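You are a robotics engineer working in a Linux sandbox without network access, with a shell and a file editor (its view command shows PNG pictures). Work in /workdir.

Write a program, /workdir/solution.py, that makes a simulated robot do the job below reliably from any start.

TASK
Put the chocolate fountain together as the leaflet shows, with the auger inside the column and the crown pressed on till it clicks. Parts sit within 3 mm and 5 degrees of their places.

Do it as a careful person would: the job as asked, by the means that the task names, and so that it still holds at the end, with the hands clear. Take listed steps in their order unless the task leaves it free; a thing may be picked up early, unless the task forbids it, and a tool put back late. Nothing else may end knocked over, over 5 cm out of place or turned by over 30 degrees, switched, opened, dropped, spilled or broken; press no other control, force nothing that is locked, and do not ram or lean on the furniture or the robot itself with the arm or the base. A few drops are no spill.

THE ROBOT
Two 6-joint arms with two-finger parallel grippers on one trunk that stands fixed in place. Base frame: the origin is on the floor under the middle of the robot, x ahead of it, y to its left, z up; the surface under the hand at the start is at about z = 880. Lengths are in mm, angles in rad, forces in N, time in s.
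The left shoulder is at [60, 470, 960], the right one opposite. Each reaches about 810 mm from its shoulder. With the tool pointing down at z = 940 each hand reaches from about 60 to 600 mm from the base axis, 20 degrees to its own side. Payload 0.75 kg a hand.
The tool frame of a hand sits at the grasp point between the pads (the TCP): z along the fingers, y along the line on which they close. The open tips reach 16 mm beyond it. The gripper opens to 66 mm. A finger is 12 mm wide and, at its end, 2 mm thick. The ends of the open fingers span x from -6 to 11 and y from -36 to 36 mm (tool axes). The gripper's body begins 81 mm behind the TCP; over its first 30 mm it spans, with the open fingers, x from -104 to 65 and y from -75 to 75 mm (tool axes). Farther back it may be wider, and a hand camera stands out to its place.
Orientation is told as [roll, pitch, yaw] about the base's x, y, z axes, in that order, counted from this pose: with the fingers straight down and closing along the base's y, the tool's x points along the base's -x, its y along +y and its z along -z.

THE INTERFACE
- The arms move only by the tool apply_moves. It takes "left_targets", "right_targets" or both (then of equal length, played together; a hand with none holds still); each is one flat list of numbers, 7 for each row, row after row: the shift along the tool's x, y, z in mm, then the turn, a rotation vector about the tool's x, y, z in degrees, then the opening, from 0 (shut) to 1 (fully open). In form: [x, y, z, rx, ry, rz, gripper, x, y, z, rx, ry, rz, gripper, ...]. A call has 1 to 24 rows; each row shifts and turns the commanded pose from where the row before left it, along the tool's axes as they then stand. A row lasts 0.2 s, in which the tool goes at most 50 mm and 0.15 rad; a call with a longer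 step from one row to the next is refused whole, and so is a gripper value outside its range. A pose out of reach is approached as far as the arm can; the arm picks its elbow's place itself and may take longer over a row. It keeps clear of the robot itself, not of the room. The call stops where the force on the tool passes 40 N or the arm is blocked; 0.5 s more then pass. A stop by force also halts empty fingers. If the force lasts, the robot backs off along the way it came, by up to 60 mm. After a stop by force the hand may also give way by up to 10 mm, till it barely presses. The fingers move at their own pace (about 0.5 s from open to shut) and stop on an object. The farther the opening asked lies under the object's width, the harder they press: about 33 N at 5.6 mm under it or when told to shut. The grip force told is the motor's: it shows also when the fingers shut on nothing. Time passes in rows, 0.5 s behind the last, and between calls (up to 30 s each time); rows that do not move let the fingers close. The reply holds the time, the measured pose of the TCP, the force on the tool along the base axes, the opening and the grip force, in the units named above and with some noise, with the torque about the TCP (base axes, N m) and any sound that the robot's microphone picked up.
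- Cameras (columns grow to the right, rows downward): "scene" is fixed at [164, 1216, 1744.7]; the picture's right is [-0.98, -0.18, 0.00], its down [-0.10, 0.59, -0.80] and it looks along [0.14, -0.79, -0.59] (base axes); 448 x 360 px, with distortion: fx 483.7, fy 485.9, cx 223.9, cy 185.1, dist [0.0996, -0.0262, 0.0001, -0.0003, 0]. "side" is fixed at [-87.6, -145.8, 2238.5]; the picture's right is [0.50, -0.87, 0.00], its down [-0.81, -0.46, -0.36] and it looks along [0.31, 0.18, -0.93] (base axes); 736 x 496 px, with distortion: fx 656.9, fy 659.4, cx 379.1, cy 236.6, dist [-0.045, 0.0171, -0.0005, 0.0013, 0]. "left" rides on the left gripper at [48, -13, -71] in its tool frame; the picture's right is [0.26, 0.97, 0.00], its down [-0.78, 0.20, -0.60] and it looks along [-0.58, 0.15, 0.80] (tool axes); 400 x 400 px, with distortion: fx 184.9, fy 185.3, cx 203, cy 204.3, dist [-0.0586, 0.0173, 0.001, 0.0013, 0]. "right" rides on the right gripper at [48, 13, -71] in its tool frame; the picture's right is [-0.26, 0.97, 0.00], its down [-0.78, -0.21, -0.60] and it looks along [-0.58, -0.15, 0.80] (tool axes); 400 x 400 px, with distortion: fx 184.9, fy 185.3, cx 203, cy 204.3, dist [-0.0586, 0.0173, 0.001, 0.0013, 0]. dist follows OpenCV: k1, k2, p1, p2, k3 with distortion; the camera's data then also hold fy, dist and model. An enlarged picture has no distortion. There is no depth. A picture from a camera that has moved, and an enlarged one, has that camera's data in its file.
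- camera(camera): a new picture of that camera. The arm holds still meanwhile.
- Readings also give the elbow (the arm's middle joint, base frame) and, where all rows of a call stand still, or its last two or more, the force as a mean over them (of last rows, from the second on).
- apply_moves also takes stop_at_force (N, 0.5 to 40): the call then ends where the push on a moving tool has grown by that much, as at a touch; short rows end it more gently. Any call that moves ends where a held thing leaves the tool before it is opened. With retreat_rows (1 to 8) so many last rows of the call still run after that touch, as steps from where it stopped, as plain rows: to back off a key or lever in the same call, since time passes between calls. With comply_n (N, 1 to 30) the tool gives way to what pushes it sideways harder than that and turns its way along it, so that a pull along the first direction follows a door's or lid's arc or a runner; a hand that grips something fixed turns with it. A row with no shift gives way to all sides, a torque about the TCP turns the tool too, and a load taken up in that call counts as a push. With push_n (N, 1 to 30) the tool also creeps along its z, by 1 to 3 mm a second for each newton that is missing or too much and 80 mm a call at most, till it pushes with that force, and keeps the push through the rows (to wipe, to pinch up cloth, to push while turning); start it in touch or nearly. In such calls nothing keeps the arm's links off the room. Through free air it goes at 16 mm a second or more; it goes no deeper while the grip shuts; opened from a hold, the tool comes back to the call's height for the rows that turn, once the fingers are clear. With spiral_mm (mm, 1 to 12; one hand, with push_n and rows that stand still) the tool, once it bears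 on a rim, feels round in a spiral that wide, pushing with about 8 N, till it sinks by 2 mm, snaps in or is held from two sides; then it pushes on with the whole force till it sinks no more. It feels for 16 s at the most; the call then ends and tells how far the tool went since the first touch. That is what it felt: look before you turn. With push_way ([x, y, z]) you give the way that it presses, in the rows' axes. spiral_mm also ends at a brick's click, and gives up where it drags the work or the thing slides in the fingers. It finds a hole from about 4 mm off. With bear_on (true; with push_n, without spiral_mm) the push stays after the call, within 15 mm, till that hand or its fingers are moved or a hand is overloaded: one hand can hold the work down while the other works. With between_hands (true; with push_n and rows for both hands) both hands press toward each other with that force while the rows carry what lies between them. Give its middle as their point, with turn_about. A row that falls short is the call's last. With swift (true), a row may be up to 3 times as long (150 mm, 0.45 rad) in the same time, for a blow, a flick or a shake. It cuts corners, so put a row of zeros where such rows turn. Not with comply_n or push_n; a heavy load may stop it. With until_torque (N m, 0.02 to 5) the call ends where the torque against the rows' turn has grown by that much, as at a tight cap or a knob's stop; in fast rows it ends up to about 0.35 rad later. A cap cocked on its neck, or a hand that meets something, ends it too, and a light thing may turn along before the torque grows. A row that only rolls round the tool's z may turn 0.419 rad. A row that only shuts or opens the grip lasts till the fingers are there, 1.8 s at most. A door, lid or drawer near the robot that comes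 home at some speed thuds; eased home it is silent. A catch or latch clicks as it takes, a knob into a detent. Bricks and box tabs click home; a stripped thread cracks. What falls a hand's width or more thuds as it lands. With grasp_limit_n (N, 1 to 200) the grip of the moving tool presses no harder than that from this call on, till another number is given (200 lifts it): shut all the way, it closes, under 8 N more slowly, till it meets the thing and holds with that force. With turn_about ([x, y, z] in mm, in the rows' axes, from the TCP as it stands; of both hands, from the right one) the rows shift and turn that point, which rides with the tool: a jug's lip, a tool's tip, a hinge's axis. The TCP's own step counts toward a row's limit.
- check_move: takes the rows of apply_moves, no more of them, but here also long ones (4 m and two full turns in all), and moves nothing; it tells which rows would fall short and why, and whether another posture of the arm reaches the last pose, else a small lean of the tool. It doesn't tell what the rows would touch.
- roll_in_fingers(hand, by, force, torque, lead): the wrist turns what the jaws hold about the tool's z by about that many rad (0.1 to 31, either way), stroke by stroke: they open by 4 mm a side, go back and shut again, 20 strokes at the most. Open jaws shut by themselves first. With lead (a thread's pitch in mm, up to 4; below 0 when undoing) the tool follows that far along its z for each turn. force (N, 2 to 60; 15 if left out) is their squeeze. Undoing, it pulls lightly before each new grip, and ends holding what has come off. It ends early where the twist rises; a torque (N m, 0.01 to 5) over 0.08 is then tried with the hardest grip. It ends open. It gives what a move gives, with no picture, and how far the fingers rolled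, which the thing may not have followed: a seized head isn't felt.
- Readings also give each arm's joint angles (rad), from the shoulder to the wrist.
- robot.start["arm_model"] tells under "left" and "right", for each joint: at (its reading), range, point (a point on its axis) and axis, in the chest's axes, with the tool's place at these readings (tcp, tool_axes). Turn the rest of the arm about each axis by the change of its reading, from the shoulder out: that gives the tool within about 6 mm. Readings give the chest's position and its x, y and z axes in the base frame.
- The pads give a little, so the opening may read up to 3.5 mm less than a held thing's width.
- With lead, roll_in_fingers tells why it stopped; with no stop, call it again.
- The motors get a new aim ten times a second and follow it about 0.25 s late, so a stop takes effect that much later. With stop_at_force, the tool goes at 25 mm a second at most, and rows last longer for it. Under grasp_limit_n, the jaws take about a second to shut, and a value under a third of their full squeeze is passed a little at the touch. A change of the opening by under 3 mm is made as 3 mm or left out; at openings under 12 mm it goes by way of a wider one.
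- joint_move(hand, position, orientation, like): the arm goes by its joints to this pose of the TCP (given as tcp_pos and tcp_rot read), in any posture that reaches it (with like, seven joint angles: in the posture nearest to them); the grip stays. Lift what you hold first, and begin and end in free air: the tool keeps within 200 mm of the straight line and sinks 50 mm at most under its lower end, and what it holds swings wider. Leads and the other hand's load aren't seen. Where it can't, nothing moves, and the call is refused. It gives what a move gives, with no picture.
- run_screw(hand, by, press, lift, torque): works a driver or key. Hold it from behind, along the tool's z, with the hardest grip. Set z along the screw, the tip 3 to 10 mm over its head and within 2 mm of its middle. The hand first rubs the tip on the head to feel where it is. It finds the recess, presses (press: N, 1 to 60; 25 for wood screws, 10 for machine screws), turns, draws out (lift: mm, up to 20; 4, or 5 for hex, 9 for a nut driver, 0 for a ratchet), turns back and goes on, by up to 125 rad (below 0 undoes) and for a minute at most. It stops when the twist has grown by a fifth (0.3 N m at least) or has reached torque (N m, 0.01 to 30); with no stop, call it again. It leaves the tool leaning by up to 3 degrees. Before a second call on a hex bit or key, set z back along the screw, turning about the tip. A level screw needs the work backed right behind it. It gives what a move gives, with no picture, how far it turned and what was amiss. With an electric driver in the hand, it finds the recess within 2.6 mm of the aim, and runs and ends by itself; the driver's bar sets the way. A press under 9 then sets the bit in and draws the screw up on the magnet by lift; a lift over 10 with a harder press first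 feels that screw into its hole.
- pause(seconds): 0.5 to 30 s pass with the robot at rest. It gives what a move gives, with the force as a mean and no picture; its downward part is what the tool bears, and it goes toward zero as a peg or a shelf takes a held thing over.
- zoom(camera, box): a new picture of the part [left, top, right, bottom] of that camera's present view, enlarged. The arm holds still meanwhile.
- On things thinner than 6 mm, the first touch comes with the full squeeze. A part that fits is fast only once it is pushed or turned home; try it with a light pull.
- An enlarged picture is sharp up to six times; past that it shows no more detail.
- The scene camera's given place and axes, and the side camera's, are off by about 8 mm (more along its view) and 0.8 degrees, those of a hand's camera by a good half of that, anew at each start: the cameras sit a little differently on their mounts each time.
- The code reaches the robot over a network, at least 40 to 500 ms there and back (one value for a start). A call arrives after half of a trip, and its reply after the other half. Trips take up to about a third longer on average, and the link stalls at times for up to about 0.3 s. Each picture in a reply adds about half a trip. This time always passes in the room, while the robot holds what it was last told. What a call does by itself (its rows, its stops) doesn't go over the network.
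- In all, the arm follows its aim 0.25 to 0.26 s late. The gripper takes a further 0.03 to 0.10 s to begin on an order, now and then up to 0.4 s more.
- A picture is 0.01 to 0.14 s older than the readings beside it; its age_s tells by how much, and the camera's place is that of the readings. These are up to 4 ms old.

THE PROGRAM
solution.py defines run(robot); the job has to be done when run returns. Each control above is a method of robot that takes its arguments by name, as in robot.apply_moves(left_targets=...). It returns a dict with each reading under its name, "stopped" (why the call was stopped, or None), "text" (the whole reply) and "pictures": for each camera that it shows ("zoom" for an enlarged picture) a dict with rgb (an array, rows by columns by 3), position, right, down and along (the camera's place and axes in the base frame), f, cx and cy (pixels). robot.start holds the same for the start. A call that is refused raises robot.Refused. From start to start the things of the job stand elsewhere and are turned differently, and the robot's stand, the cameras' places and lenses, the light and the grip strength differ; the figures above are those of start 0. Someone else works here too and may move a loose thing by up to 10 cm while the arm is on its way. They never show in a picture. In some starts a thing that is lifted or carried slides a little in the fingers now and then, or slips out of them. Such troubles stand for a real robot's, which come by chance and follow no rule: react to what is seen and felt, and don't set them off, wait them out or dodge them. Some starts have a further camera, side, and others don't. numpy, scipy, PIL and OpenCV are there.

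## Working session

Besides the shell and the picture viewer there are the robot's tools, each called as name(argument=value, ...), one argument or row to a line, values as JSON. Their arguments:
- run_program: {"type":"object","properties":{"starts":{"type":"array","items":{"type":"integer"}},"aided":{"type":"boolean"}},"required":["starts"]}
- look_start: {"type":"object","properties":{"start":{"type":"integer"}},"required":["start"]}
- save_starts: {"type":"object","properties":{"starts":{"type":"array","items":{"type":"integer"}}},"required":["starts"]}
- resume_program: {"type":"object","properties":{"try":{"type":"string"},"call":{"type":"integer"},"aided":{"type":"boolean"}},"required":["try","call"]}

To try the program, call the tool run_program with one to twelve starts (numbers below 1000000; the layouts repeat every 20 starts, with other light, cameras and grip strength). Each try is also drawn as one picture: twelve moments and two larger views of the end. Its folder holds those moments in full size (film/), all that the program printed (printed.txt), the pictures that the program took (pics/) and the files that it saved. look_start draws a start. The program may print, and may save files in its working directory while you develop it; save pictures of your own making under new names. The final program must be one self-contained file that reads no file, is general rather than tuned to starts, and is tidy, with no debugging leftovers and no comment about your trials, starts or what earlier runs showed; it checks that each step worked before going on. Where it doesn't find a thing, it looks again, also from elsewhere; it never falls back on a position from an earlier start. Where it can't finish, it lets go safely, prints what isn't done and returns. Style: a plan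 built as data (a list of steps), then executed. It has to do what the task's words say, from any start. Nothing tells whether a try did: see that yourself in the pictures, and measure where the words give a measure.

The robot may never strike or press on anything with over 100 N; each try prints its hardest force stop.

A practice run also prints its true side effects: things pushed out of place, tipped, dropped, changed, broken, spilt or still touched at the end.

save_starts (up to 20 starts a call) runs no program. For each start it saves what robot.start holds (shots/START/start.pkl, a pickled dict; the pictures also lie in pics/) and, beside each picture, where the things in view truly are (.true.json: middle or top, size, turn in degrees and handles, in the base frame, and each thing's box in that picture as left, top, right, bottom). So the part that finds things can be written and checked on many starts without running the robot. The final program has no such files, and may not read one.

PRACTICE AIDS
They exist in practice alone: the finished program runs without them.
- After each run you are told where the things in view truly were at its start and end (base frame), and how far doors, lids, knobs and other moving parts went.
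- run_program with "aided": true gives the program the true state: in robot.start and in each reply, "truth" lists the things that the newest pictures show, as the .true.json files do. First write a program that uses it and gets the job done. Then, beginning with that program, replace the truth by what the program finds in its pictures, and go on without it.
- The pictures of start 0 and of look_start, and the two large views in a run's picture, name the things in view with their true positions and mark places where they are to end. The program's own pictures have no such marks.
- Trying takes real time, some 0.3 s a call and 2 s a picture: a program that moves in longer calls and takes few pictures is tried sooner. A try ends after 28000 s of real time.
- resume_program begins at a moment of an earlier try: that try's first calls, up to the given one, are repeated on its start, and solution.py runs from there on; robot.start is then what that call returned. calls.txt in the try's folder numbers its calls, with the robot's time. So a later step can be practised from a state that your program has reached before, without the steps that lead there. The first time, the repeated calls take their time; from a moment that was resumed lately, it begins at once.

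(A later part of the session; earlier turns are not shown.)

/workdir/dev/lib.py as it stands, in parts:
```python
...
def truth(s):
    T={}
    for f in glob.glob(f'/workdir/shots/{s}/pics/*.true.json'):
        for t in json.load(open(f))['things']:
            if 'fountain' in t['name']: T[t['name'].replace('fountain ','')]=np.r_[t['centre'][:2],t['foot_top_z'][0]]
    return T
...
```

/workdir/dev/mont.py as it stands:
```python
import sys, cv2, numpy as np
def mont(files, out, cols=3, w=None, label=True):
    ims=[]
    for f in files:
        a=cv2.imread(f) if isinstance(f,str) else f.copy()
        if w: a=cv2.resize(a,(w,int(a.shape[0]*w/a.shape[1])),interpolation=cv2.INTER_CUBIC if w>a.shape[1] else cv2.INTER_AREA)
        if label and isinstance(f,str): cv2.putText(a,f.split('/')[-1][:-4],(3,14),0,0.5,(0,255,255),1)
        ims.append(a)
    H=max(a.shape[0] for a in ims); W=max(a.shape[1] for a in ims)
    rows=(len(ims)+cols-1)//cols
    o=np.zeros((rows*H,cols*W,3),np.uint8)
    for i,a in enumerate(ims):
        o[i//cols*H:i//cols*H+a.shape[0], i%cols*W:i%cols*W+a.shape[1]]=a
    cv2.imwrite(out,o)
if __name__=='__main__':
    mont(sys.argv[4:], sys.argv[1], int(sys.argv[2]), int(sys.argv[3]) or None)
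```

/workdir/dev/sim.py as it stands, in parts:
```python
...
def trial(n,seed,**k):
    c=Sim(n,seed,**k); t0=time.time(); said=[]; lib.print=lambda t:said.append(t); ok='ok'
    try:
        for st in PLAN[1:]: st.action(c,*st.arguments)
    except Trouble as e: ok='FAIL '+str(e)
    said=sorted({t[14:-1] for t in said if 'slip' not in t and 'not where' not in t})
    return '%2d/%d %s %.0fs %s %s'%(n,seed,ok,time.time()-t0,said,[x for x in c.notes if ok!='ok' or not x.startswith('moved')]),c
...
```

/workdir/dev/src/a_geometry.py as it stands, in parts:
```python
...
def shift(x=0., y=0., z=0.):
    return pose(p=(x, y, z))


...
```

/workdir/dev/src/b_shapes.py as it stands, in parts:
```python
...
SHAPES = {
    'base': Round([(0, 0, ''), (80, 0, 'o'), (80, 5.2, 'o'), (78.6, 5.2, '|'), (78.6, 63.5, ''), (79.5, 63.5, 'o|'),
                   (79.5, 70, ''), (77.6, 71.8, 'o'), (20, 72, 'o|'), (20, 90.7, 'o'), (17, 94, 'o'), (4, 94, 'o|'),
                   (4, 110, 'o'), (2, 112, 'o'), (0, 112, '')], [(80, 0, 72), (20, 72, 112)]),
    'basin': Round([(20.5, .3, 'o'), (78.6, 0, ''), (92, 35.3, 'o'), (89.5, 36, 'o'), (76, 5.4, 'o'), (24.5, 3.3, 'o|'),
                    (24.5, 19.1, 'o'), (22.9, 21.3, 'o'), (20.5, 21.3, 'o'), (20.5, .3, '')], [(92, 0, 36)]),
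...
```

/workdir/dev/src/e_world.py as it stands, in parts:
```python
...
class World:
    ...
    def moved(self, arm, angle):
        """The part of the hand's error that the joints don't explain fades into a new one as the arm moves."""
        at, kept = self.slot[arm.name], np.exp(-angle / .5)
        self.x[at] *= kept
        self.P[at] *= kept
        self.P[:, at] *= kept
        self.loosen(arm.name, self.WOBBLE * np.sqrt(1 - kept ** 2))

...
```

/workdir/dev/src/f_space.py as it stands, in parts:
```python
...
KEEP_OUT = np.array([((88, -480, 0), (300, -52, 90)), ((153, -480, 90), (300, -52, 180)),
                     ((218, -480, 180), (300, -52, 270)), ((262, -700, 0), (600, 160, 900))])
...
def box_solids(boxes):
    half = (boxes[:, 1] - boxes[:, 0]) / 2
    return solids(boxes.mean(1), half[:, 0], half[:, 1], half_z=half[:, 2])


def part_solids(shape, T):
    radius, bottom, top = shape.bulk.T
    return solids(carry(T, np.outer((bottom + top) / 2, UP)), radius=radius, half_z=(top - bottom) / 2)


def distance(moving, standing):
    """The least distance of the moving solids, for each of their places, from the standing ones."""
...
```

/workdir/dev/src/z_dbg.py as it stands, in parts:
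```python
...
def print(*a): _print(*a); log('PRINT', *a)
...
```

run_program(
  starts=[112,113,114,115,116,117,118,119,128,137,139,146],
)

```text
start 112: the program ran to its end; ended at 502 s after 448 calls; force stops 0; side effects: none; picture: runs/019_start112/film.png
truly, at the start (base frame, mm): fountain base middle [390.0, 100.0, 936.0], turned -90.0 degrees; fountain basin middle [350.0, 409.0, 903.0], turned -89.0 degrees; fountain auger middle [300.0, 268.0, 961.0], turned -89.0 degrees; fountain column middle [432.0, 273.0, 971.0], turned -89.0 degrees; large fountain tier middle [375.0, -104.0, 903.0], turned -90.0 degrees; medium fountain tier middle [276.0, -212.0, 902.0], turned -90.0 degrees; small fountain tier middle [398.0, -252.0, 901.0], turned -90.0 degrees; fountain crown middle [258.0, -82.0, 899.0], turned -90.0 degrees; blue tray middle [332.0, -168.0, 886.0], turned -90.0 degrees; leaflet middle [578.0, -165.0, 1013.0], turned -90.0 degrees; blue tray middle [358.0, 369.0, 891.0], turned -89.0 degrees; jar lid middle [550.0, -430.0, 972.0], turned -80.0 degrees
truly, at the end (base frame, mm): fountain base middle [390.0, 100.0, 936.0], turned -90.0 degrees; fountain basin middle [390.0, 99.0, 970.0], turned -126.0 degrees; fountain auger middle [390.0, 100.0, 1050.0], turned -42.0 degrees; fountain column middle [391.0, 99.0, 1042.0], turned -103.0 degrees; large fountain tier middle [391.0, 99.0, 1008.0], turned -112.0 degrees; medium fountain tier middle [391.0, 99.0, 1051.0], turned -40.0 degrees; small fountain tier middle [392.0, 99.0, 1090.0], turned -84.0 degrees; fountain crown middle [391.0, 99.0, 1130.0], turned -94.0 degrees; jar lid middle [550.0, -430.0, 972.0], turned -80.0 degrees; blue tray middle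 [358.0, 369.0, 891.0], turned -89.0 degrees; popping corn jar middle [550.0, -430.0, 927.0], turned -80.0 degrees; kitchen scale tare button middle [514.0, 435.0, 899.0], slid to -0.0 (shut 0.0, open 2.0); ramekin middle [370.0, 660.0, 903.0], turned -90.0 degrees; blue tray middle [332.0, -168.0, 886.0], turned -90.0 degrees; kitchen scale middle [600.0, 490.0, 889.0], turned -90.0 degrees; ramekin middle [500.0, 670.0, 903.0], turned -90.0 degrees
truly, parts that move: kitchen scale tare button slides from 0 (shut) to 2 (open) mm: -0 at the start, -0 to -0 on the way, -0 at the end; top right pantry counter drawer slides from 0 (shut) to 705 (open) mm: 0 at the start, 0 to 0 on the way, 0 at the end
Taking stock: the right arm stopped: stopped in row 9 (right hand): the held thing left the tool; the commanded pose is now the measured one.
The fountain is put together.
cpu 34 calls 448 pics 205 clock 502

start 113: the program ran to its end; ended at 548 s after 434 calls; force stops 0; side effects: none; picture: runs/019_start113/film.png
truly, at the start (base frame, mm): fountain base middle [390.0, 50.0, 936.0], turned -90.0 degrees; fountain basin middle [341.0, 351.0, 903.0], turned -86.0 degrees; fountain auger middle [298.0, 208.0, 961.0], turned -86.0 degrees; fountain column middle [577.0, 133.0, 966.0], turned 51.0 degrees; large fountain tier middle [378.0, -134.0, 903.0], turned -90.0 degrees; medium fountain tier middle [280.0, -243.0, 902.0], turned -90.0 degrees; small fountain tier middle [402.0, -282.0, 901.0], turned -90.0 degrees; fountain crown middle [244.0, -94.0, 899.0], turned -165.0 degrees; blue tray middle [336.0, -198.0, 886.0], turned -90.0 degrees; leaflet middle [578.0, -215.0, 1013.0], turned -90.0 degrees; blue tray middle [352.0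, 312.0, 891.0], turned -86.0 degrees; jar lid middle [550.0, -480.0, 972.0], turned -80.0 degrees; chopped peanut jar middle [727.0, -103.0, 1236.0], turned -90.0 degrees; popping corn jar middle [550.0, -480.0, 927.0], turned -80.0 degrees; wafer pack middle [723.0, -191.0, 975.0], turned -93.0 degrees; fruit chew pouch middle [714.0, -284.0, 988.0], turned -93.0 degrees
truly, at the end (base frame, mm): fountain base middle [390.0, 50.0, 936.0], turned -90.0 degrees; fountain basin middle [391.0, 50.0, 970.0], turned -115.0 degrees; fountain auger middle [390.0, 50.0, 1050.0], turned -90.0 degrees; fountain column middle [391.0, 50.0, 1042.0], turned 32.0 degrees; large fountain tier middle [391.0, 49.0, 1008.0], turned -23.0 degrees; medium fountain tier middle [391.0, 49.0, 1051.0], turned -37.0 degrees; small fountain tier middle [391.0, 50.0, 1090.0], turned -32.0 degrees; fountain crown middle [391.0, 50.0, 1130.0], turned -173.0 degrees; jar lid middle [550.0, -480.0, 972.0], turned -80.0 degrees; blue tray middle [352.0, 312.0, 891.0], turned -86.0 degrees; ramekin middle [370.0, 610.0, 903.0], turned -90.0 degrees; popping corn jar middle [550.0, -480.0, 927.0], turned -80.0 degrees; kitchen scale tare button middle [514.0, 385.0, 899.0], slid to -0.0 (shut 0.0, open 2.0); leaflet middle [578.0, -215.0, 1013.0], turned -90.0 degrees; ramekin middle [500.0, 620.0, 903.0], turned -90.0 degrees; blue tray middle [336.0, -198.0, 886.0], turned -90.0 degrees
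truly, parts that move: kitchen scale tare button slides from 0 (shut) to 2 (open) mm: -0 at the start, -0 to -0 on the way, -0 at the end; top right pantry counter drawer slides from 0 (shut) to 705 (open) mm: 0 at the start, 0 to 0 on the way, 0 at the end
The fountain is put together.
cpu 33 calls 434 pics 206 clock 548

start 114: the program ran to its end; ended at 595 s after 494 calls; force stops 0; side effects: none; picture: runs/019_start114/film.png
truly, at the start (base frame, mm): fountain base middle [440.0, -50.0, 936.0], turned -90.0 degrees; fountain basin middle [402.0, 263.0, 903.0], turned -89.0 degrees; fountain auger middle [351.0, 123.0, 961.0], turned -89.0 degrees; fountain column middle [483.0, 127.0, 971.0], turned -89.0 degrees; large fountain tier middle [442.0, -231.0, 903.0], turned -91.0 degrees; medium fountain tier middle [341.0, -338.0, 902.0], turned -91.0 degrees; small fountain tier middle [462.0, -380.0, 901.0], turned -91.0 degrees; fountain crown middle [312.0, -190.0, 899.0], turned 87.0 degrees; blue tray middle [398.0, -294.0, 886.0], turned -91.0 degrees; blue tray middle [410.0, 223.0, 891.0], turned -89.0 degrees; leaflet middle [631.0, -313.0, 1013.0], turned -90.0 degrees; kitchen scale tare button middle [564.0, 285.0, 899.0], slid to -0.0 (shut 0.0, open 2.0)
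truly, at the end (base frame, mm): fountain base middle [440.0, -50.0, 936.0], turned -90.0 degrees; fountain basin middle [441.0, -51.0, 970.0], turned -124.0 degrees; fountain auger middle [440.0, -50.0, 1050.0], turned -66.0 degrees; fountain column middle [441.0, -50.0, 1042.0], turned -65.0 degrees; large fountain tier middle [440.0, -50.0, 1008.0], turned -75.0 degrees; medium fountain tier middle [441.0, -50.0, 1051.0], turned -34.0 degrees; small fountain tier middle [441.0, -50.0, 1090.0], turned -28.0 degrees; fountain crown middle [441.0, -50.0, 1130.0], turned 120.0 degrees; ramekin middle [420.0, 510.0, 903.0], turned -90.0 degrees; blue tray middle [398.0, -294.0, 886.0], turned -91.0 degrees; jar lid middle [600.0, -580.0, 972.0], turned -80.0 degrees; ramekin middle [550.0, 520.0, 903.0], turned -90.0 degrees; blue tray middle [410.0, 223.0, 891.0], turned -89.0 degrees; leaflet middle [631.0, -313.0, 1013.0], turned -90.0 degrees; kitchen scale tare button middle [564.0, 285.0, 899.0], slid to -0.0 (shut 0.0, open 2.0); popping corn jar middle [600.0, -580.0, 927.0], turned -80.0 degrees
truly, parts that move: kitchen scale tare button slides from 0 (shut) to 2 (open) mm: -0 at the start, -0 to -0 on the way, -0 at the end; nut mill crank turns from 0 (shut) to 360 (open) degrees: 0 at the start, 0 to 0 on the way, 0 at the end; top right pantry counter drawer slides from 0 (shut) to 705 (open) mm: 0 at the start, 0 to 0 on the way, 0 at the end; middle pantry counter cupboard door turns from 0 (shut) to 94 (open) degrees: 0 at the start, 0 to 0 on the way, 0 at the end
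Taking stock: the basin is not where it was.
The fountain is put together.
cpu 38 calls 494 pics 239 clock 595

start 115: the program ran to its end; ended at 527 s after 455 calls; force stops 0; side effects: none; picture: runs/019_start115/film.png
truly, at the start (base frame, mm): fountain base middle [390.0, 0.0, 936.0], turned -90.0 degrees; fountain basin middle [352.0, 313.0, 903.0], turned -92.0 degrees; fountain auger middle [296.0, 175.0, 961.0], turned -92.0 degrees; fountain column middle [601.0, 191.0, 966.0], turned 172.0 degrees; large fountain tier middle [388.0, -200.0, 903.0], turned -92.0 degrees; medium fountain tier middle [287.0, -306.0, 902.0], turned -92.0 degrees; small fountain tier middle [407.0, -349.0, 901.0], turned -92.0 degrees; fountain crown middle [254.0, -190.0, 899.0], turned -75.0 degrees; blue tray middle [344.0, -263.0, 886.0], turned -92.0 degrees; leaflet middle [578.0, -265.0, 1013.0], turned -90.0 degrees; blue tray middle [359.0, 273.0, 891.0], turned -92.0 degrees; kitchen scale tare button middle [514.0, 335.0, 899.0], slid to -0.0 (shut 0.0, open 2.0); chopped peanut jar middle [727.0, -153.0, 1236.0], turned -90.0 degrees; jar lid middle [749.0, -143.0, 1045.0], turned -87.0 degrees; wafer pack middle [723.0, -241.0, 975.0], turned -93.0 degrees; wooden jar lid middle [727.0, -153.0, 1286.0], turned -90.0 degrees
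truly, at the end (base frame, mm): fountain base middle [390.0, 0.0, 936.0], turned -90.0 degrees; fountain basin middle [390.0, -1.0, 970.0], turned -115.0 degrees; fountain auger middle [390.0, 0.0, 1050.0], turned -83.0 degrees; fountain column middle [391.0, -1.0, 1042.0], turned -151.0 degrees; large fountain tier middle [391.0, -1.0, 1008.0], turned -139.0 degrees; medium fountain tier middle [391.0, -1.0, 1051.0], turned -115.0 degrees; small fountain tier middle [391.0, -1.0, 1090.0], turned -43.0 degrees; fountain crown middle [391.0, -1.0, 1130.0], turned -70.0 degrees; jar lid middle [550.0, -530.0, 972.0], turned -80.0 degrees; ramekin middle [370.0, 560.0, 903.0], turned -90.0 degrees; blue tray middle [344.0, -263.0, 886.0], turned -92.0 degrees; blue tray middle [359.0, 273.0, 891.0], turned -92.0 degrees; popping corn jar middle [550.0, -530.0, 927.0], turned -80.0 degrees; kitchen scale tare button middle [514.0, 335.0, 899.0], slid to -0.0 (shut 0.0, open 2.0); ramekin middle [500.0, 570.0, 903.0], turned -90.0 degrees; leaflet middle [578.0, -265.0, 1013.0], turned -90.0 degrees
truly, parts that move: kitchen scale tare button slides from 0 (shut) to 2 (open) mm: -0 at the start, -0 to -0 on the way, -0 at the end; nut mill crank turns from 0 (shut) to 360 (open) degrees: 0 at the start, 0 to 0 on the way, 0 at the end; top right pantry counter drawer slides from 0 (shut) to 705 (open) mm: 0 at the start, 0 to 0 on the way, 0 at the end; middle pantry counter cupboard door turns from 0 (shut) to 94 (open) degrees: 0 at the start, 0 to 0 on the way, 0 at the end
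Taking stock: the small tier is not where it was.
The fountain is put together.
cpu 41 calls 455 pics 211 clock 527

start 116: the program ran to its end; ended at 517 s after 488 calls; force stops 0; side effects: none; picture: runs/019_start116/film.png
truly, at the start (base frame, mm): fountain base middle [490.0, 150.0, 936.0], turned -90.0 degrees; fountain basin middle [447.0, 470.0, 903.0], turned -90.0 degrees; fountain auger middle [396.0, 329.0, 961.0], turned -90.0 degrees; fountain column middle [528.0, 333.0, 971.0], turned -90.0 degrees; large fountain tier middle [498.0, -53.0, 903.0], turned -91.0 degrees; medium fountain tier middle [398.0, -160.0, 902.0], turned -91.0 degrees; small fountain tier middle [519.0, -201.0, 901.0], turned -91.0 degrees; fountain crown middle [381.0, -30.0, 899.0], turned -91.0 degrees; blue tray middle [455.0, -116.0, 886.0], turned -91.0 degrees; blue tray middle [455.0, 430.0, 891.0], turned -90.0 degrees; leaflet middle [681.0, -113.0, 1013.0], turned -90.0 degrees
truly, at the end (base frame, mm): fountain base middle [490.0, 150.0, 936.0], turned -90.0 degrees; fountain basin middle [491.0, 150.0, 970.0], turned -127.0 degrees; fountain auger middle [490.0, 150.0, 1050.0], turned -62.0 degrees; fountain column middle [491.0, 149.0, 1042.0], turned -102.0 degrees; large fountain tier middle [490.0, 149.0, 1008.0], turned -105.0 degrees; medium fountain tier middle [491.0, 149.0, 1051.0], turned -85.0 degrees; small fountain tier middle [491.0, 149.0, 1090.0], turned -60.0 degrees; fountain crown middle [491.0, 149.0, 1130.0], turned -98.0 degrees; blue tray middle [455.0, 430.0, 891.0], turned -90.0 degrees; jar lid middle [650.0, -380.0, 972.0], turned -80.0 degrees; kitchen scale tare button middle [614.0, 485.0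, 899.0], slid to -0.0 (shut 0.0, open 2.0); popping corn jar middle [650.0, -380.0, 927.0], turned -80.0 degrees
truly, parts that move: kitchen scale tare button slides from 0 (shut) to 2 (open) mm: -0 at the start, -0 to -0 on the way, -0 at the end; top right pantry counter drawer slides from 0 (shut) to 705 (open) mm: 0 at the start, 0 to 0 on the way, 0 at the end; middle pantry counter cupboard door turns from 0 (shut) to 94 (open) degrees: 0 at the start, 0 to 0 on the way, 0 at the end
Taking stock: the small tier is not where it was.
The fountain is put together.
cpu 39 calls 488 pics 242 clock 517

start 117: the program ran to its end; ended at 541 s after 520 calls; force stops 0; side effects: none; picture: runs/019_start117/film.png
truly, at the start (base frame, mm): fountain base middle [490.0, 50.0, 936.0], turned -90.0 degrees; fountain basin middle [429.0, 365.0, 903.0], turned -89.0 degrees; fountain auger middle [378.0, 224.0, 961.0], turned -89.0 degrees; fountain column middle [676.0, 155.0, 966.0], turned 25.0 degrees; large fountain tier middle [481.0, -144.0, 903.0], turned -89.0 degrees; medium fountain tier middle [386.0, -255.0, 902.0], turned -89.0 degrees; small fountain tier middle [509.0, -291.0, 901.0], turned -89.0 degrees; fountain crown middle [363.0, -126.0, 899.0], turned -89.0 degrees; blue tray middle [440.0, -209.0, 886.0], turned -89.0 degrees; blue tray middle [437.0, 325.0, 891.0], turned -89.0 degrees; leaflet middle [678.0, -215.0, 1013.0], turned -90.0 degrees
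truly, at the end (base frame, mm): fountain base middle [490.0, 50.0, 936.0], turned -90.0 degrees; fountain basin middle [490.0, 50.0, 970.0], turned -118.0 degrees; fountain auger middle [490.0, 50.0, 1050.0], turned -62.0 degrees; fountain column middle [489.0, 50.0, 1042.0], turned 6.0 degrees; large fountain tier middle [489.0, 50.0, 1008.0], turned -112.0 degrees; medium fountain tier middle [490.0, 51.0, 1051.0], turned -38.0 degrees; small fountain tier middle [489.0, 51.0, 1090.0], turned -32.0 degrees; fountain crown middle [489.0, 50.0, 1130.0], turned -89.0 degrees; blue tray middle [437.0, 325.0, 891.0], turned -89.0 degrees; ramekin middle [470.0, 610.0, 903.0], turned -90.0 degrees; jar lid middle [650.0, -480.0, 972.0], turned -80.0 degrees; blue tray middle [440.0, -209.0, 886.0], turned -89.0 degrees; kitchen scale tare button middle [614.0, 385.0, 899.0], slid to -0.0 (shut 0.0, open 2.0); popping corn jar middle [650.0, -480.0, 927.0], turned -80.0 degrees
truly, parts that move: kitchen scale tare button slides from 0 (shut) to 2 (open) mm: -0 at the start, -0 to -0 on the way, -0 at the end; top right pantry counter drawer slides from 0 (shut) to 705 (open) mm: 0 at the start, 0 to 0 on the way, 0 at the end; middle pantry counter cupboard door turns from 0 (shut) to 94 (open) degrees: 0 at the start, 0 to 0 on the way, 0 at the end
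The fountain is put together.
cpu 43 calls 520 pics 252 clock 541

start 118: the program ran to its end; ended at 475 s after 443 calls; force stops 0; side effects: none; picture: runs/019_start118/film.png
truly, at the start (base frame, mm): fountain base middle [440.0, 0.0, 936.0], turned -90.0 degrees; fountain basin middle [387.0, 319.0, 903.0], turned -88.0 degrees; fountain auger middle [340.0, 177.0, 961.0], turned -88.0 degrees; fountain column middle [304.0, 5.0, 966.0], turned -104.0 degrees; large fountain tier middle [447.0, -193.0, 903.0], turned -91.0 degrees; medium fountain tier middle [347.0, -300.0, 902.0], turned -91.0 degrees; small fountain tier middle [468.0, -341.0, 901.0], turned -91.0 degrees; fountain crown middle [331.0, -187.0, 899.0], turned -112.0 degrees; blue tray middle [404.0, -256.0, 886.0], turned -91.0 degrees; blue tray middle [396.0, 279.0, 891.0], turned -88.0 degrees; leaflet middle [628.0, -265.0, 1013.0], turned -90.0 degrees; kitchen scale tare button middle [564.0, 335.0, 899.0], slid to -0.0 (shut 0.0, open 2.0)
truly, at the end (base frame, mm): fountain base middle [440.0, 0.0, 936.0], turned -90.0 degrees; fountain basin middle [440.0, 1.0, 970.0], turned -112.0 degrees; fountain auger middle [440.0, 0.0, 1050.0], turned -135.0 degrees; fountain column middle [440.0, 0.0, 1042.0], turned -60.0 degrees; large fountain tier middle [440.0, 0.0, 1008.0], turned -111.0 degrees; medium fountain tier middle [440.0, 0.0, 1051.0], turned -43.0 degrees; small fountain tier middle [440.0, 0.0, 1090.0], turned -30.0 degrees; fountain crown middle [440.0, 0.0, 1130.0], turned -109.0 degrees; ramekin middle [420.0, 560.0, 903.0], turned -90.0 degrees; jar lid middle [600.0, -530.0, 972.0], turned -80.0 degrees; blue tray middle [396.0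, 279.0, 891.0], turned -88.0 degrees; blue tray middle [404.0, -256.0, 886.0], turned -91.0 degrees; popping corn jar middle [600.0, -530.0, 927.0], turned -80.0 degrees; kitchen scale tare button middle [564.0, 335.0, 899.0], slid to -0.0 (shut 0.0, open 2.0); ramekin middle [550.0, 570.0, 903.0], turned -90.0 degrees; leaflet middle [628.0, -265.0, 1013.0], turned -90.0 degrees
truly, parts that move: kitchen scale tare button slides from 0 (shut) to 2 (open) mm: -0 at the start, -0 to -0 on the way, -0 at the end; nut mill crank turns from 0 (shut) to 360 (open) degrees: 0 at the start, 0 to 0 on the way, 0 at the end; top right pantry counter drawer slides from 0 (shut) to 705 (open) mm: 0 at the start, 0 to 0 on the way, 0 at the end
The fountain is put together.
cpu 33 calls 443 pics 204 clock 475

start 119: the program ran to its end; ended at 548 s after 436 calls; force stops 0; side effects: none; picture: runs/019_start119/film.png
truly, at the start (base frame, mm): fountain base middle [440.0, 100.0, 936.0], turned -90.0 degrees; fountain basin middle [398.0, 424.0, 903.0], turned -91.0 degrees; fountain auger middle [345.0, 284.0, 961.0], turned -91.0 degrees; fountain column middle [477.0, 286.0, 971.0], turned -91.0 degrees; large fountain tier middle [438.0, -95.0, 903.0], turned -91.0 degrees; medium fountain tier middle [339.0, -203.0, 902.0], turned -91.0 degrees; small fountain tier middle [460.0, -243.0, 901.0], turned -91.0 degrees; fountain crown middle [312.0, -54.0, 899.0], turned -34.0 degrees; blue tray middle [395.0, -158.0, 886.0], turned -91.0 degrees; leaflet middle [628.0, -165.0, 1013.0], turned -90.0 degrees; blue tray middle [406.0, 384.0, 891.0], turned -91.0 degrees
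truly, at the end (base frame, mm): fountain base middle [440.0, 100.0, 936.0], turned -90.0 degrees; fountain basin middle [441.0, 99.0, 970.0], turned -127.0 degrees; fountain auger middle [440.0, 100.0, 1050.0], turned -88.0 degrees; fountain column middle [441.0, 99.0, 1042.0], turned -102.0 degrees; large fountain tier middle [441.0, 99.0, 1008.0], turned -114.0 degrees; medium fountain tier middle [441.0, 98.0, 1051.0], turned -68.0 degrees; small fountain tier middle [441.0, 99.0, 1090.0], turned -41.0 degrees; fountain crown middle [441.0, 99.0, 1130.0], turned -42.0 degrees; blue tray middle [406.0, 384.0, 891.0], turned -91.0 degrees; jar lid middle [600.0, -430.0, 972.0], turned -80.0 degrees; popping corn jar middle [600.0, -430.0, 927.0], turned -80.0 degrees; kitchen scale tare button middle [564.0, 435.0, 899.0], slid to -0.0 (shut 0.0, open 2.0); ramekin middle [420.0, 660.0, 903.0], turned -90.0 degrees; blue tray middle [395.0, -158.0, 886.0], turned -91.0 degrees
truly, parts that move: kitchen scale tare button slides from 0 (shut) to 2 (open) mm: -0 at the start, -0 to -0 on the way, -0 at the end; top right pantry counter drawer slides from 0 (shut) to 705 (open) mm: 0 at the start, 0 to 0 on the way, 0 at the end; middle pantry counter cupboard door turns from 0 (shut) to 94 (open) degrees: 0 at the start, 0 to 0 on the way, 0 at the end
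The fountain is put together.
cpu 34 calls 436 pics 203 clock 548

start 128: the program ran to its end; ended at 676 s after 462 calls; force stops 0; side effects: none; picture: runs/019_start128/film.png
truly, at the start (base frame, mm): fountain base middle [490.0, 150.0, 936.0], turned -90.0 degrees; fountain basin middle [437.0, 464.0, 903.0], turned -86.0 degrees; fountain auger middle [394.0, 321.0, 961.0], turned -86.0 degrees; fountain column middle [469.0, 319.0, 971.0], turned -101.0 degrees; large fountain tier middle [488.0, -28.0, 903.0], turned -92.0 degrees; medium fountain tier middle [387.0, -134.0, 902.0], turned -92.0 degrees; small fountain tier middle [507.0, -177.0, 901.0], turned -92.0 degrees; fountain crown middle [371.0, -4.0, 899.0], turned -92.0 degrees; blue tray middle [444.0, -91.0, 886.0], turned -92.0 degrees; blue tray middle [447.0, 424.0, 891.0], turned -86.0 degrees; leaflet middle [678.0, -115.0, 1013.0], turned -90.0 degrees
truly, at the end (base frame, mm): fountain base middle [490.0, 150.0, 936.0], turned -90.0 degrees; fountain basin middle [490.0, 150.0, 970.0], turned -122.0 degrees; fountain auger middle [490.0, 150.0, 1050.0], turned -106.0 degrees; fountain column middle [491.0, 150.0, 1042.0], turned -110.0 degrees; large fountain tier middle [491.0, 150.0, 1008.0], turned -128.0 degrees; medium fountain tier middle [491.0, 150.0, 1051.0], turned -81.0 degrees; small fountain tier middle [491.0, 150.0, 1090.0], turned -76.0 degrees; fountain crown middle [491.0, 150.0, 1130.0], turned -100.0 degrees; blue tray middle [447.0, 424.0, 891.0], turned -86.0 degrees; jar lid middle [650.0, -380.0, 972.0], turned -80.0 degrees; popping corn jar middle [650.0, -380.0, 927.0], turned -80.0 degrees; kitchen scale tare button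 middle [614.0, 485.0, 899.0], slid to -0.0 (shut 0.0, open 2.0)
truly, parts that move: kitchen scale tare button slides from 0 (shut) to 2 (open) mm: -0 at the start, -0 to -0 on the way, -0 at the end; top right pantry counter drawer slides from 0 (shut) to 705 (open) mm: 0 at the start, 0 to 0 on the way, 0 at the end; middle pantry counter cupboard door turns from 0 (shut) to 94 (open) degrees: 0 at the start, 0 to 0 on the way, 0 at the end
The fountain is put together.
cpu 34 calls 462 pics 213 clock 676

start 137: the program ran to its end; ended at 495 s after 463 calls; force stops 0; side effects: none; picture: runs/019_start137/film.png
truly, at the start (base frame, mm): fountain base middle [490.0, 50.0, 936.0], turned -90.0 degrees; fountain basin middle [429.0, 365.0, 903.0], turned -89.0 degrees; fountain auger middle [378.0, 224.0, 961.0], turned -89.0 degrees; fountain column middle [676.0, 155.0, 966.0], turned 25.0 degrees; large fountain tier middle [481.0, -144.0, 903.0], turned -89.0 degrees; medium fountain tier middle [386.0, -255.0, 902.0], turned -89.0 degrees; small fountain tier middle [508.0, -291.0, 901.0], turned -89.0 degrees; fountain crown middle [363.0, -126.0, 899.0], turned -89.0 degrees; blue tray middle [440.0, -209.0, 886.0], turned -89.0 degrees; blue tray middle [437.0, 325.0, 891.0], turned -89.0 degrees
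truly, at the end (base frame, mm): fountain base middle [490.0, 50.0, 936.0], turned -90.0 degrees; fountain basin middle [491.0, 50.0, 970.0], turned -117.0 degrees; fountain auger middle [490.0, 50.0, 1050.0], turned -67.0 degrees; fountain column middle [491.0, 50.0, 1042.0], turned 8.0 degrees; large fountain tier middle [491.0, 50.0, 1008.0], turned -125.0 degrees; medium fountain tier middle [491.0, 50.0, 1051.0], turned -30.0 degrees; small fountain tier middle [491.0, 50.0, 1090.0], turned -88.0 degrees; fountain crown middle [491.0, 50.0, 1130.0], turned -90.0 degrees; blue tray middle [437.0, 325.0, 891.0], turned -89.0 degrees; ramekin middle [470.0, 610.0, 903.0], turned -90.0 degrees; jar lid middle [650.0, -480.0, 972.0], turned -80.0 degrees; blue tray middle [440.0, -209.0, 886.0], turned -89.0 degrees; kitchen scale tare button middle [614.0, 385.0, 899.0], slid to -0.0 (shut 0.0, open 2.0); popping corn jar middle [650.0, -480.0, 927.0], turned -80.0 degrees
truly, parts that move: kitchen scale tare button slides from 0 (shut) to 2 (open) mm: -0 at the start, -0 to -0 on the way, -0 at the end; top right pantry counter drawer slides from 0 (shut) to 705 (open) mm: 0 at the start, 0 to 0 on the way, 0 at the end; middle pantry counter cupboard door turns from 0 (shut) to 94 (open) degrees: 0 at the start, 0 to 0 on the way, 0 at the end
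The fountain is put together.
cpu 36 calls 463 pics 214 clock 495

start 139: the program ran to its end; ended at 610 s after 450 calls; force stops 0; side effects: none; picture: runs/019_start139/film.png
truly, at the start (base frame, mm): fountain base middle [440.0, 100.0, 936.0], turned -90.0 degrees; fountain basin middle [398.0, 424.0, 903.0], turned -91.0 degrees; fountain auger middle [345.0, 284.0, 961.0], turned -91.0 degrees; fountain column middle [477.0, 286.0, 971.0], turned -91.0 degrees; large fountain tier middle [438.0, -95.0, 903.0], turned -91.0 degrees; medium fountain tier middle [339.0, -203.0, 902.0], turned -91.0 degrees; small fountain tier middle [460.0, -243.0, 901.0], turned -91.0 degrees; fountain crown middle [312.0, -54.0, 899.0], turned -34.0 degrees; blue tray middle [395.0, -158.0, 886.0], turned -91.0 degrees; leaflet middle [628.0, -165.0, 1013.0], turned -90.0 degrees; blue tray middle [406.0, 384.0, 891.0], turned -91.0 degrees
truly, at the end (base frame, mm): fountain base middle [440.0, 100.0, 936.0], turned -90.0 degrees; fountain basin middle [441.0, 99.0, 970.0], turned -126.0 degrees; fountain auger middle [440.0, 100.0, 1050.0], turned -95.0 degrees; fountain column middle [441.0, 98.0, 1042.0], turned -104.0 degrees; large fountain tier middle [441.0, 98.0, 1008.0], turned -114.0 degrees; medium fountain tier middle [441.0, 98.0, 1051.0], turned -95.0 degrees; small fountain tier middle [441.0, 99.0, 1090.0], turned -36.0 degrees; fountain crown middle [441.0, 98.0, 1130.0], turned -53.0 degrees; blue tray middle [406.0, 384.0, 891.0], turned -91.0 degrees; jar lid middle [600.0, -430.0, 972.0], turned -80.0 degrees; popping corn jar middle [600.0, -430.0, 927.0], turned -80.0 degrees; kitchen scale tare button middle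 [564.0, 435.0, 899.0], slid to -0.0 (shut 0.0, open 2.0); ramekin middle [420.0, 660.0, 903.0], turned -90.0 degrees; blue tray middle [395.0, -158.0, 886.0], turned -91.0 degrees
truly, parts that move: kitchen scale tare button slides from 0 (shut) to 2 (open) mm: -0 at the start, -0 to -0 on the way, -0 at the end; top right pantry counter drawer slides from 0 (shut) to 705 (open) mm: 0 at the start, 0 to 0 on the way, 0 at the end
Taking stock: the crown is not where it was.
The fountain is put together.
cpu 36 calls 450 pics 220 clock 610

start 146: the program ran to its end; ended at 511 s after 497 calls; force stops 0; side effects: none; picture: runs/019_start146/film.png
truly, at the start (base frame, mm): fountain base middle [490.0, 0.0, 936.0], turned -90.0 degrees; fountain basin middle [444.0, 320.0, 903.0], turned -87.0 degrees; fountain auger middle [399.0, 178.0, 961.0], turned -87.0 degrees; fountain column middle [641.0, 12.0, 966.0], turned 26.0 degrees; large fountain tier middle [477.0, -191.0, 903.0], turned -91.0 degrees; medium fountain tier middle [377.0, -299.0, 902.0], turned -91.0 degrees; small fountain tier middle [499.0, -340.0, 901.0], turned -91.0 degrees; fountain crown middle [360.0, -169.0, 899.0], turned -91.0 degrees; blue tray middle [434.0, -255.0, 886.0], turned -91.0 degrees; blue tray middle [454.0, 281.0, 891.0], turned -87.0 degrees; leaflet middle [678.0, -265.0, 1013.0], turned -90.0 degrees
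truly, at the end (base frame, mm): fountain base middle [490.0, 0.0, 936.0], turned -90.0 degrees; fountain basin middle [491.0, 0.0, 970.0], turned -88.0 degrees; fountain auger middle [490.0, 0.0, 1050.0], turned -122.0 degrees; fountain column middle [491.0, 0.0, 1042.0], turned 39.0 degrees; large fountain tier middle [492.0, 0.0, 1008.0], turned -119.0 degrees; medium fountain tier middle [491.0, 0.0, 1051.0], turned -47.0 degrees; small fountain tier middle [491.0, 0.0, 1090.0], turned -88.0 degrees; fountain crown middle [491.0, 0.0, 1130.0], turned -60.0 degrees; ramekin middle [470.0, 560.0, 903.0], turned -90.0 degrees; blue tray middle [454.0, 281.0, 891.0], turned -87.0 degrees; blue tray middle [434.0, -255.0, 886.0], turned -91.0 degrees; jar lid middle [650.0, -530.0, 972.0], turned -80.0 degrees
truly, parts that move: kitchen scale tare button slides from 0 (shut) to 2 (open) mm: -0 at the start, -0 to -0 on the way, -0 at the end; top right pantry counter drawer slides from 0 (shut) to 705 (open) mm: 0 at the start, 0 to 0 on the way, 0 at the end; middle pantry counter cupboard door turns from 0 (shut) to 94 (open) degrees: 0 at the start, 0 to 0 on the way, 0 at the end
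Taking stock: the column sits badly in the fingers.
The fountain is put together.
cpu 42 calls 497 pics 229 clock 511
```

```bash
cd /workdir/runs; for d in 019_*; do echo "$d snaps=$(grep -c 'heard: snap' $d/log.txt) $(grep PRESS $d/log.txt | cut -c18-90 | tr '\n' ' ') lowers=$(grep -c LOWER $d/log.txt) holds=$(grep -c HOLD $d/log.txt)"; grep -E "SLID|PICKOUT|TROUBLE" $d/log.txt | cut -c1-100; done
```

```text
019_start112 snaps=1  [ 0.4  0.4 -1.2] [0.8, -0.5, 16.7] True  lowers=7 holds=8
 359.5 c336 TROUBLE the right arm stopped: stopped in row 9 (right hand): the held thing left the to
019_start113 snaps=1  [ 0.3  0.2 -0.5] [0.2, 1.8, 15.0] True  lowers=8 holds=7
019_start114 snaps=1  [ 0.2 -0.3 -1.2] [0.8, 1.2, 13.2] True  lowers=9 holds=8
  97.1 c85  TROUBLE the basin is not where it was
019_start115 snaps=1  [-0.4  0.2 -1. ] [-0.3, 0.5, 17.0] True  lowers=8 holds=8
 195.4 c177 PICKOUT column True
 195.4 c177 SLID column [31.91  0.77 12.59] 0.6deg
 367.4 c324 TROUBLE the small tier is not where it was
019_start116 snaps=1  [-0.1  0.1 -1.8] [-2.1, 2.6, 19.9] True  lowers=9 holds=8
 347.2 c331 TROUBLE the small tier is not where it was
 448.2 c421 SLID crown [-2.78 -0.79 -0.05] 0.8deg
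019_start117 snaps=1  [ 0.6 -0.3 -1.3] [2.2, -1.3, 24.9] True  lowers=11 holds=7
 480.6 c456 PICKOUT crown True
 480.6 c456 SLID crown [ 1.92 -0.22  4.07] 3.9deg
019_start118 snaps=1  [ 0.5 -1.1 -1.5] [-0.1, -0.3, 22.9] True  lowers=8 holds=7
019_start119 snaps=1  [ 0.2  0.2 -1.2] [0.7, 1.3, 13.9] True  lowers=8 holds=7
019_start128 snaps=1  [ 0.5 -0.2 -2. ] [1.3, -2.0, 25.6] True  lowers=8 holds=8
019_start137 snaps=1  [ 0.6 -0.9 -1.4] [1.3, -1.3, 19.4] True  lowers=8 holds=7
019_start139 snaps=1  [ 0.7 -0.5 -1.9] [-0.2, 2.0, 17.6] True  lowers=8 holds=8
 514.2 c390 TROUBLE the crown is not where it was
019_start146 snaps=1  [-0.2  0.2 -2. ] [1.2, 0.2, 17.3] True  lowers=10 holds=8
 108.6 c94  SLID basin [3.03 0.   4.56] 0.1deg
 191.1 c192 SLID column [13.32 -0.51  4.62] 0.8deg
 191.1 c192 TROUBLE the column sits badly in the fingers
 194.1 c195 SLID column [ 3.86 -0.12  1.21] 0.6deg
```

```bash
cd /workdir/dev; cat sim.py; python - <<'E'
from lib import *
for s in range(20):
    T=truth(s); b=T['base']
    print(s,b[:2].astype(int),*[n[:3]+str((T[n]-b)[:2].astype(int).tolist()).replace(' ','') if n in T else n[:3]+'?' for n in list(SHAPES)[1:]])
E
```

```text
# kinematic dry run of the planner with random troubles
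from lib import *
import lib
class Sim(Fitter):
    def __init__(s,n,seed,move=.15,slip=.05):
        class R:
            start=pickle.load(open(f'/workdir/shots/{n}/start.pkl','rb'))
            def pause(_,seconds): return None
        super().__init__(R()); s.rng=np.random.default_rng(seed); s.T=truth(n); s.move,s.slip=move,slip; s.notes=[]; s.minroom=99
        for k,p in s.T.items(): s.world.put(k,'counter',shift(*p-880*UP),spread(1,1,1,1))
        s.site=s.T['base']; s.lost=None
        for k in s.T:
            if k!='base' and move: s.world.rest[k]=shift(*s.rng.normal(0,2,3))@s.world.rest[k]
        for a in s.arms:
            a.q=a.angles(pose(heading(-.1*a.side,55*DEG),(330,440*a.side,1230))); a.read=lambda r:None; a.relax=lambda:None
            def op(g,a=a): a.grip=g; a.opening=66*g if g else s.hold.grip.width-1
            a.open_to=op
    def run_through(s,arm,corners,pace,**k):
        last=s.world[arm.name]
        for T in corners:
            l=arm.leeway(between(last,T,12)).min(); last=T
            if l<-.08: s.notes.append('leeway %.2f'%l)
        T=corners[-1].copy()
        if s.load(arm) and not s.over_stack(T[:3,3]) and not k.get('free',True): T[2,3]+=max(0,882-(T@s.world.relative(arm.name,s.load(arm))[0])[2,3])
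        arm.q=arm.angles(T)
    def look(s,arm,names,*a,**k):
        n=names[0]
        if len(names)==1 and s.hold and not s.load(arm) and arm is s.hold.arm and not s.over_stack(s.world[n][:3,3]) and s.rng.random()<s.move/3:
            for _ in range(50):
                a=s.rng.uniform(0,7); p=s.world[n][:3,3]+s.rng.uniform(40,100)*np.array([np.cos(a),np.sin(a),0])
                me=part_solids(SHAPES[n],shift(*p)); others=np.vstack([part_solids(SHAPES[k],s.world[k]) for k in s.known() if k!=n]+[box_solids(KEEP_OUT+s.site),ball_solids(balls(arm,s.world[arm.name],66))])
                if distance(me,others)>10 and p[0]>s.site[0]-175+SHAPES[n].radius: s.lost=p; s.notes.append('moved %s %s'%(n,p[:2].round())); return []
        return names
    def lift(s,rise):
        p=s.world[s.hold.part][:3,3]; super().lift(rise)
        if rise>20 and s.rng.random()<s.slip: s.lost=p; s.hold.arm.opening=0; raise Trouble('slip')
    def scan(s,arm,names):
        n=names[0]; d=carry(inv(s.world[arm.name]),s.lost[None])[0]-[48,0,-71]; d/=norm(d)
        if d[2]>.8: s.world.put(n,'counter',shift(*s.lost-880*UP),spread(1,1,1,1))
    def press(s,seat): s.hold.arm.clicked=True
    def choose(s,name,end):
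        h,spot=super().choose(name,end)
        if spot is not None: s.notes.append('%s %s %.0f'%('relay' if h.part==name else 'clear',h.part,h.cost))
        elif h.cost>45: s.notes.append('%s cost %.0f'%(name,h.cost))
        return h,spot
    def watch(s,*a,**k):
        r=super().watch(*a,**k)
        if not r: s.notes.append('no watch '+a[1].part)
        return r
def trial(n,seed,**k):
    c=Sim(n,seed,**k); t0=time.time(); said=[]; lib.print=lambda t:said.append(t); ok='ok'
    try:
        for st in PLAN[1:]: st.action(c,*st.arguments)
    except Trouble as e: ok='FAIL '+str(e)
    said=sorted({t[14:-1] for t in said if 'slip' not in t and 'not where' not in t})
    return '%2d/%d %s %.0fs %s %s'%(n,seed,ok,time.time()-t0,said,[x for x in c.notes if ok!='ok' or not x.startswith('moved')]),c
if __name__=='__main__':
    for seed in range(int(sys.argv[1]),int(sys.argv[2])):
        for n in range(20):
            t,c=trial(n,seed*20+n,**(dict(move=0,slip=0) if seed==0 else {}))
            if seed==0 and not t.endswith('[] []') or 'FAIL' in t or 'cost' in t or 'leeway' in t or 'watch' in t or '[] [' not in t: print(t[:330],flush=True)
0 [390 150] bas[-45,323] aug[-91,181] col[174,35] lar[12,-201] med[-86,-310] sma[36,-349] cro[-105,-180]
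1 [390 100] bas[-35,300] aug[-87,160] col[45,163] lar[-13,-203] med[-108,-315] sma[15,-350] cro[-130,-185]
2 [390 100] bas[-67,314] aug[-96,171] col[-135,54] lar[-9,-204] med[-107,-313] sma[5,-341] cro[-138,-57]
3 [390  50] bas[-48,311] aug[-109,175] col[208,60] lar[3,-194] med[-97,-301] sma[24,-342] cro[-113,-170]
4 [390  50] bas[-56,308] aug[-99,165] col[32,176] lar[-12,-201] med[-112,-308] sma[9,-350] cro[-133,-209]
5 [440 -50] bas[-45,307] aug[-94,166] col[152,24] lar[8,-198] med[-97,-331] sma[28,-347] cro[-122,-155]
6 [490   0] bas[-46,320] aug[-91,178] col[151,12] lar[-13,-191] med[-113,-299] sma[9,-340] cro[-130,-169]
7 [440  50] bas[-35,300] aug[-87,160] col[139,42] lar[2,-219] med[-93,-331] sma[30,-367] cro[-115,-202]
8 [490 150] bas[-53,314] aug[-96,171] col[-21,169] lar[-2,-178] med[-103,-284] sma[17,-327] cro[-119,-154]
9 [440  50] bas[-52,320] aug[-104,180] col[161,19] lar[-13,-195] med[-108,-307] sma[15,-343] cro[-146,-176]
10 [440 100] bas[-51,305] aug[-94,162] col[178,51] lar[12,-201] med[-86,-310] sma[36,-349] cro[-107,-160]
11 [390  50] bas[-37,305] aug[-90,166] col[152,78] lar[2,-194] med[-95,-304] sma[28,-342] cro[-115,-175]
12 [390 100] bas[-40,309] aug[-90,168] col[42,173] lar[-15,-204] med[-114,-312] sma[8,-352] cro[-132,-182]
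13 [390  50] bas[-49,301] aug[-92,158] col[187,83] lar[-12,-184] med[-110,-293] sma[12,-332] cro[-146,-144]
14 [440 -50] bas[-38,313] aug[-89,173] col[43,177] lar[2,-181] med[-99,-288] sma[22,-330] cro[-128,-140]
15 [390   0] bas[-38,313] aug[-94,175] col[211,191] lar[-2,-200] med[-103,-306] sma[17,-349] cro[-136,-190]
16 [490 150] bas[-43,320] aug[-94,179] col[38,183] lar[8,-203] med[-92,-310] sma[29,-351] cro[-109,-180]
17 [490  50] bas[-61,315] aug[-112,174] col[186,105] lar[-9,-194] med[-104,-305] sma[19,-341] cro[-127,-176]
18 [440   0] bas[-53,319] aug[-100,177] col[-136,5] lar[7,-193] med[-93,-300] sma[28,-341] cro[-109,-188]
19 [440 100] bas[-42,324] aug[-95,184] col[37,186] lar[-2,-195] med[-101,-303] sma[20,-343] cro[-128,-154]
```

```bash
cd /workdir/dev; cat > sim2.py <<'E'
# dry run on made-up layouts
from sim import *
import sim
def layout(seed):
    r=np.random.default_rng(seed); T=lib.truth(int(r.choice([1,4,12,14,16,19]))); b=T['base']
    site=np.array([r.choice([390,440,490]),r.choice([-50,0,50,100,150]),880.]); T={k:p-b+site for k,p in T.items()}; moved=[]
    for n,p in (('column',.8),('crown',.6),('small tier',.25),('medium tier',.15),('auger',.25),('large tier',.1)):
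        if r.random()>p: continue
        for _ in range(100):
            a=r.uniform(0,7); q=T[n]+r.uniform(20,250)*np.array([np.cos(a),np.sin(a),0])
            others=np.vstack([part_solids(SHAPES[k],shift(*T[k])) for k in T if k!=n]+[box_solids(KEEP_OUT+site)])
            if distance(part_solids(SHAPES[n],shift(*q)),others)>25 and q[0]>site[0]-165+SHAPES[n].radius and not (q[0]-site[0]>95 and q[1]-site[1]>250) and abs(q[1]-site[1])<480: T[n]=q; moved.append('%s%s'%(n[:3],(q-site)[:2].astype(int).tolist())); break
    return T,'%s %s'%(site[:2].astype(int),' '.join(moved))
if __name__=='__main__':
  for seed in range(int(sys.argv[1]),int(sys.argv[2])):
    T,txt=layout(seed); sim.truth=lambda n:T
    t,c=trial(0,seed,move=0,slip=0)
    if 'FAIL' in t or 'leeway' in t or '[] [' not in t: print(txt,t[:260],flush=True)
E
export OMP_NUM_THREADS=1; timeout 550 python sim2.py 0 40 > s0.txt 2>&1 & timeout 550 python sim2.py 40 80 > s1.txt 2>&1; wait; cat s0.txt s1.txt
```

```text
(no output)
```

```bash
cd /workdir/dev; sed -i "s/    if 'FAIL' in t or 'leeway' in t or '\[\] \[' not in t: print(txt,t\[:260\],flush=True)/    print(txt,t[:200],flush=True)/" sim2.py; export OMP_NUM_THREADS=1; timeout 500 python sim2.py 80 140 > s0.txt 2>&1 & timeout 500 python sim2.py 140 200 > s1.txt 2>&1; wait; wc -l s0.txt s1.txt; head -4 s0.txt; echo; cat s0.txt s1.txt | grep -vE "ok [0-9]+s \[\] \[\]" | cut -c1-220 | head -40
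```

```text
  60 s0.txt
  60 s1.txt
 120 total
[490 -50] col[162, 41] cro[-114, -88] sma[-40, -415]  0/80 ok 7s [] ['basin cost 107', 'column cost 75']
[440 -50]   0/81 ok 5s [] []
[490 100] col[133, 245] sma[6, -400] aug[-70, 116]  0/82 ok 10s [] ['clear crown 8', 'relay small tier 8']
[390  50] col[183, 173]  0/83 ok 5s [] []

[490 -50] col[162, 41] cro[-114, -88] sma[-40, -415]  0/80 ok 7s [] ['basin cost 107', 'column cost 75']
[490 100] col[133, 245] sma[6, -400] aug[-70, 116]  0/82 ok 10s [] ['clear crown 8', 'relay small tier 8']
[490 -50] col[114, 170]  0/84 ok 4s [] ['basin cost 107']
[440 150] col[68, 165] cro[-68, -423]  0/92 ok 10s [] ['relay small tier 12', 'relay crown 7']
[490 100] col[275, 241] sma[-35, -416]  0/93 ok 6s [] ['relay small tier 8']
[490 150] col[41, 141]  0/96 ok 9s [] ['relay small tier 10']
[490 -50] col[96, 195] sma[-112, -462]  0/97 ok 5s [] ['basin cost 107']
[490 100] col[124, 200] cro[-133, -156]  0/98 ok 7s [] ['relay small tier 8']
[490 -50] col[215, 198] cro[-118, -155]  0/100 ok 5s [] ['basin cost 107']
[490 100] col[248, 214] cro[-123, -157]  0/101 ok 8s [] ['relay small tier 8']
[440 150] col[60, 397] cro[-118, -129]  0/105 ok 8s [] ['relay small tier 9']
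[440 150] col[144, 222] sma[-7, -397] aug[-102, 118]  0/107 ok 7s [] ['relay small tier 8']
[490 150] col[156, 228]  0/108 ok 7s [] ['relay small tier 9']
[490 100] col[78, 171] sma[-11, -458]  0/110 ok 10s [] ['clear crown 10', 'relay small tier 7']
[490 150] col[85, 202] cro[-127, -100] med[-70, -437] aug[-118, 105] lar[-39, -193]  0/114 ok 9s [] ['relay medium tier 8', 'relay small tier 9']
[490 100] col[210, 217] aug[-148, 45]  0/118 ok 7s [] ['relay small tier 8']
[490 -50] col[63, 191] med[-31, -474] aug[-120, 43]  0/122 ok 8s [] ['basin cost 107']
[490 150] aug[-88, 152]  0/124 ok 8s [] ['relay small tier 9']
[490 -50] col[178, 25] med[-79, -475]  0/125 ok 7s [] ['basin cost 107', 'column cost 127']
[490 -50] col[192, 150] aug[-115, 105]  0/133 ok 5s [] ['basin cost 107']
[440 150] sma[-74, -474] aug[-121, 94]  0/135 ok 8s [] ['relay small tier 8']
[490 100] col[79, 200] sma[-11, -472] med[-57, -331] aug[-8, 157]  0/140 ok 13s [] ['clear crown 10', 'relay medium tier 9', 'relay small tier 7']
[490 100] col[167, 31] cro[-127, -124] aug[-89, 147]  0/141 ok 6s [] ['relay small tier 8']
[440 150] col[16, 178] aug[-69, 180]  0/151 ok 8s [] ['relay small tier 10']
[490 100] col[141, 152]  0/153 ok 12s [] ['clear crown 8', 'relay small tier 10']
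[390 150] col[71, 163] aug[128, 122]  0/157 ok 9s [] ['clear column 9']
[490 -50] col[123, 230] sma[-21, -410] aug[-117, 160]  0/158 ok 5s [] ['basin cost 107']
[490 -50] col[101, 123] cro[-135, -38]  0/163 ok 5s [] ['basin cost 107']
[440 150] col[249, 244] cro[-124, -100] med[-75, -404] aug[-56, 155]  0/165 ok 10s [] ['relay medium tier 8', 'relay small tier 9']
[490 -50] col[130, 212]  0/166 ok 5s [] ['basin cost 107']
[490 100] sma[-97, -463] med[-28, -357]  0/170 ok 14s [] ['clear crown 9', 'relay medium tier 10', 'relay small tier 8']
[490 -50] cro[-125, -128] sma[18, -378] aug[142, 233]  0/174 ok 5s [] ['basin cost 107']
[490 100]   0/176 ok 10s [] ['relay medium tier 10', 'relay small tier 9']
[490 -50] col[91, 108] cro[-114, -101]  0/178 ok 6s [] ['basin cost 107']
[490 -50] cro[-126, -114] med[-82, -456] aug[-90, 162]  0/179 ok 5s [] ['basin cost 107']
[490 150] col[152, 225]  0/181 ok 7s [] ['relay small tier 10']
[490 150] col[255, 239] cro[-114, -90]  0/183 ok 6s [] ['relay small tier 9']
[440 150] col[88, 148] cro[-124, -149] sma[0, -390] aug[-65, 173]  0/189 ok 8s [] ['relay small tier 7']
[490 -50] col[75, 123] cro[-125, -137] sma[-32, -422] aug[155, 178]  0/191 ok 5s [] ['basin cost 107']
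[440 150] col[64, 204] cro[-105, -115] sma[-16, -403]  0/193 ok 9s [] ['relay small tier 8']
```

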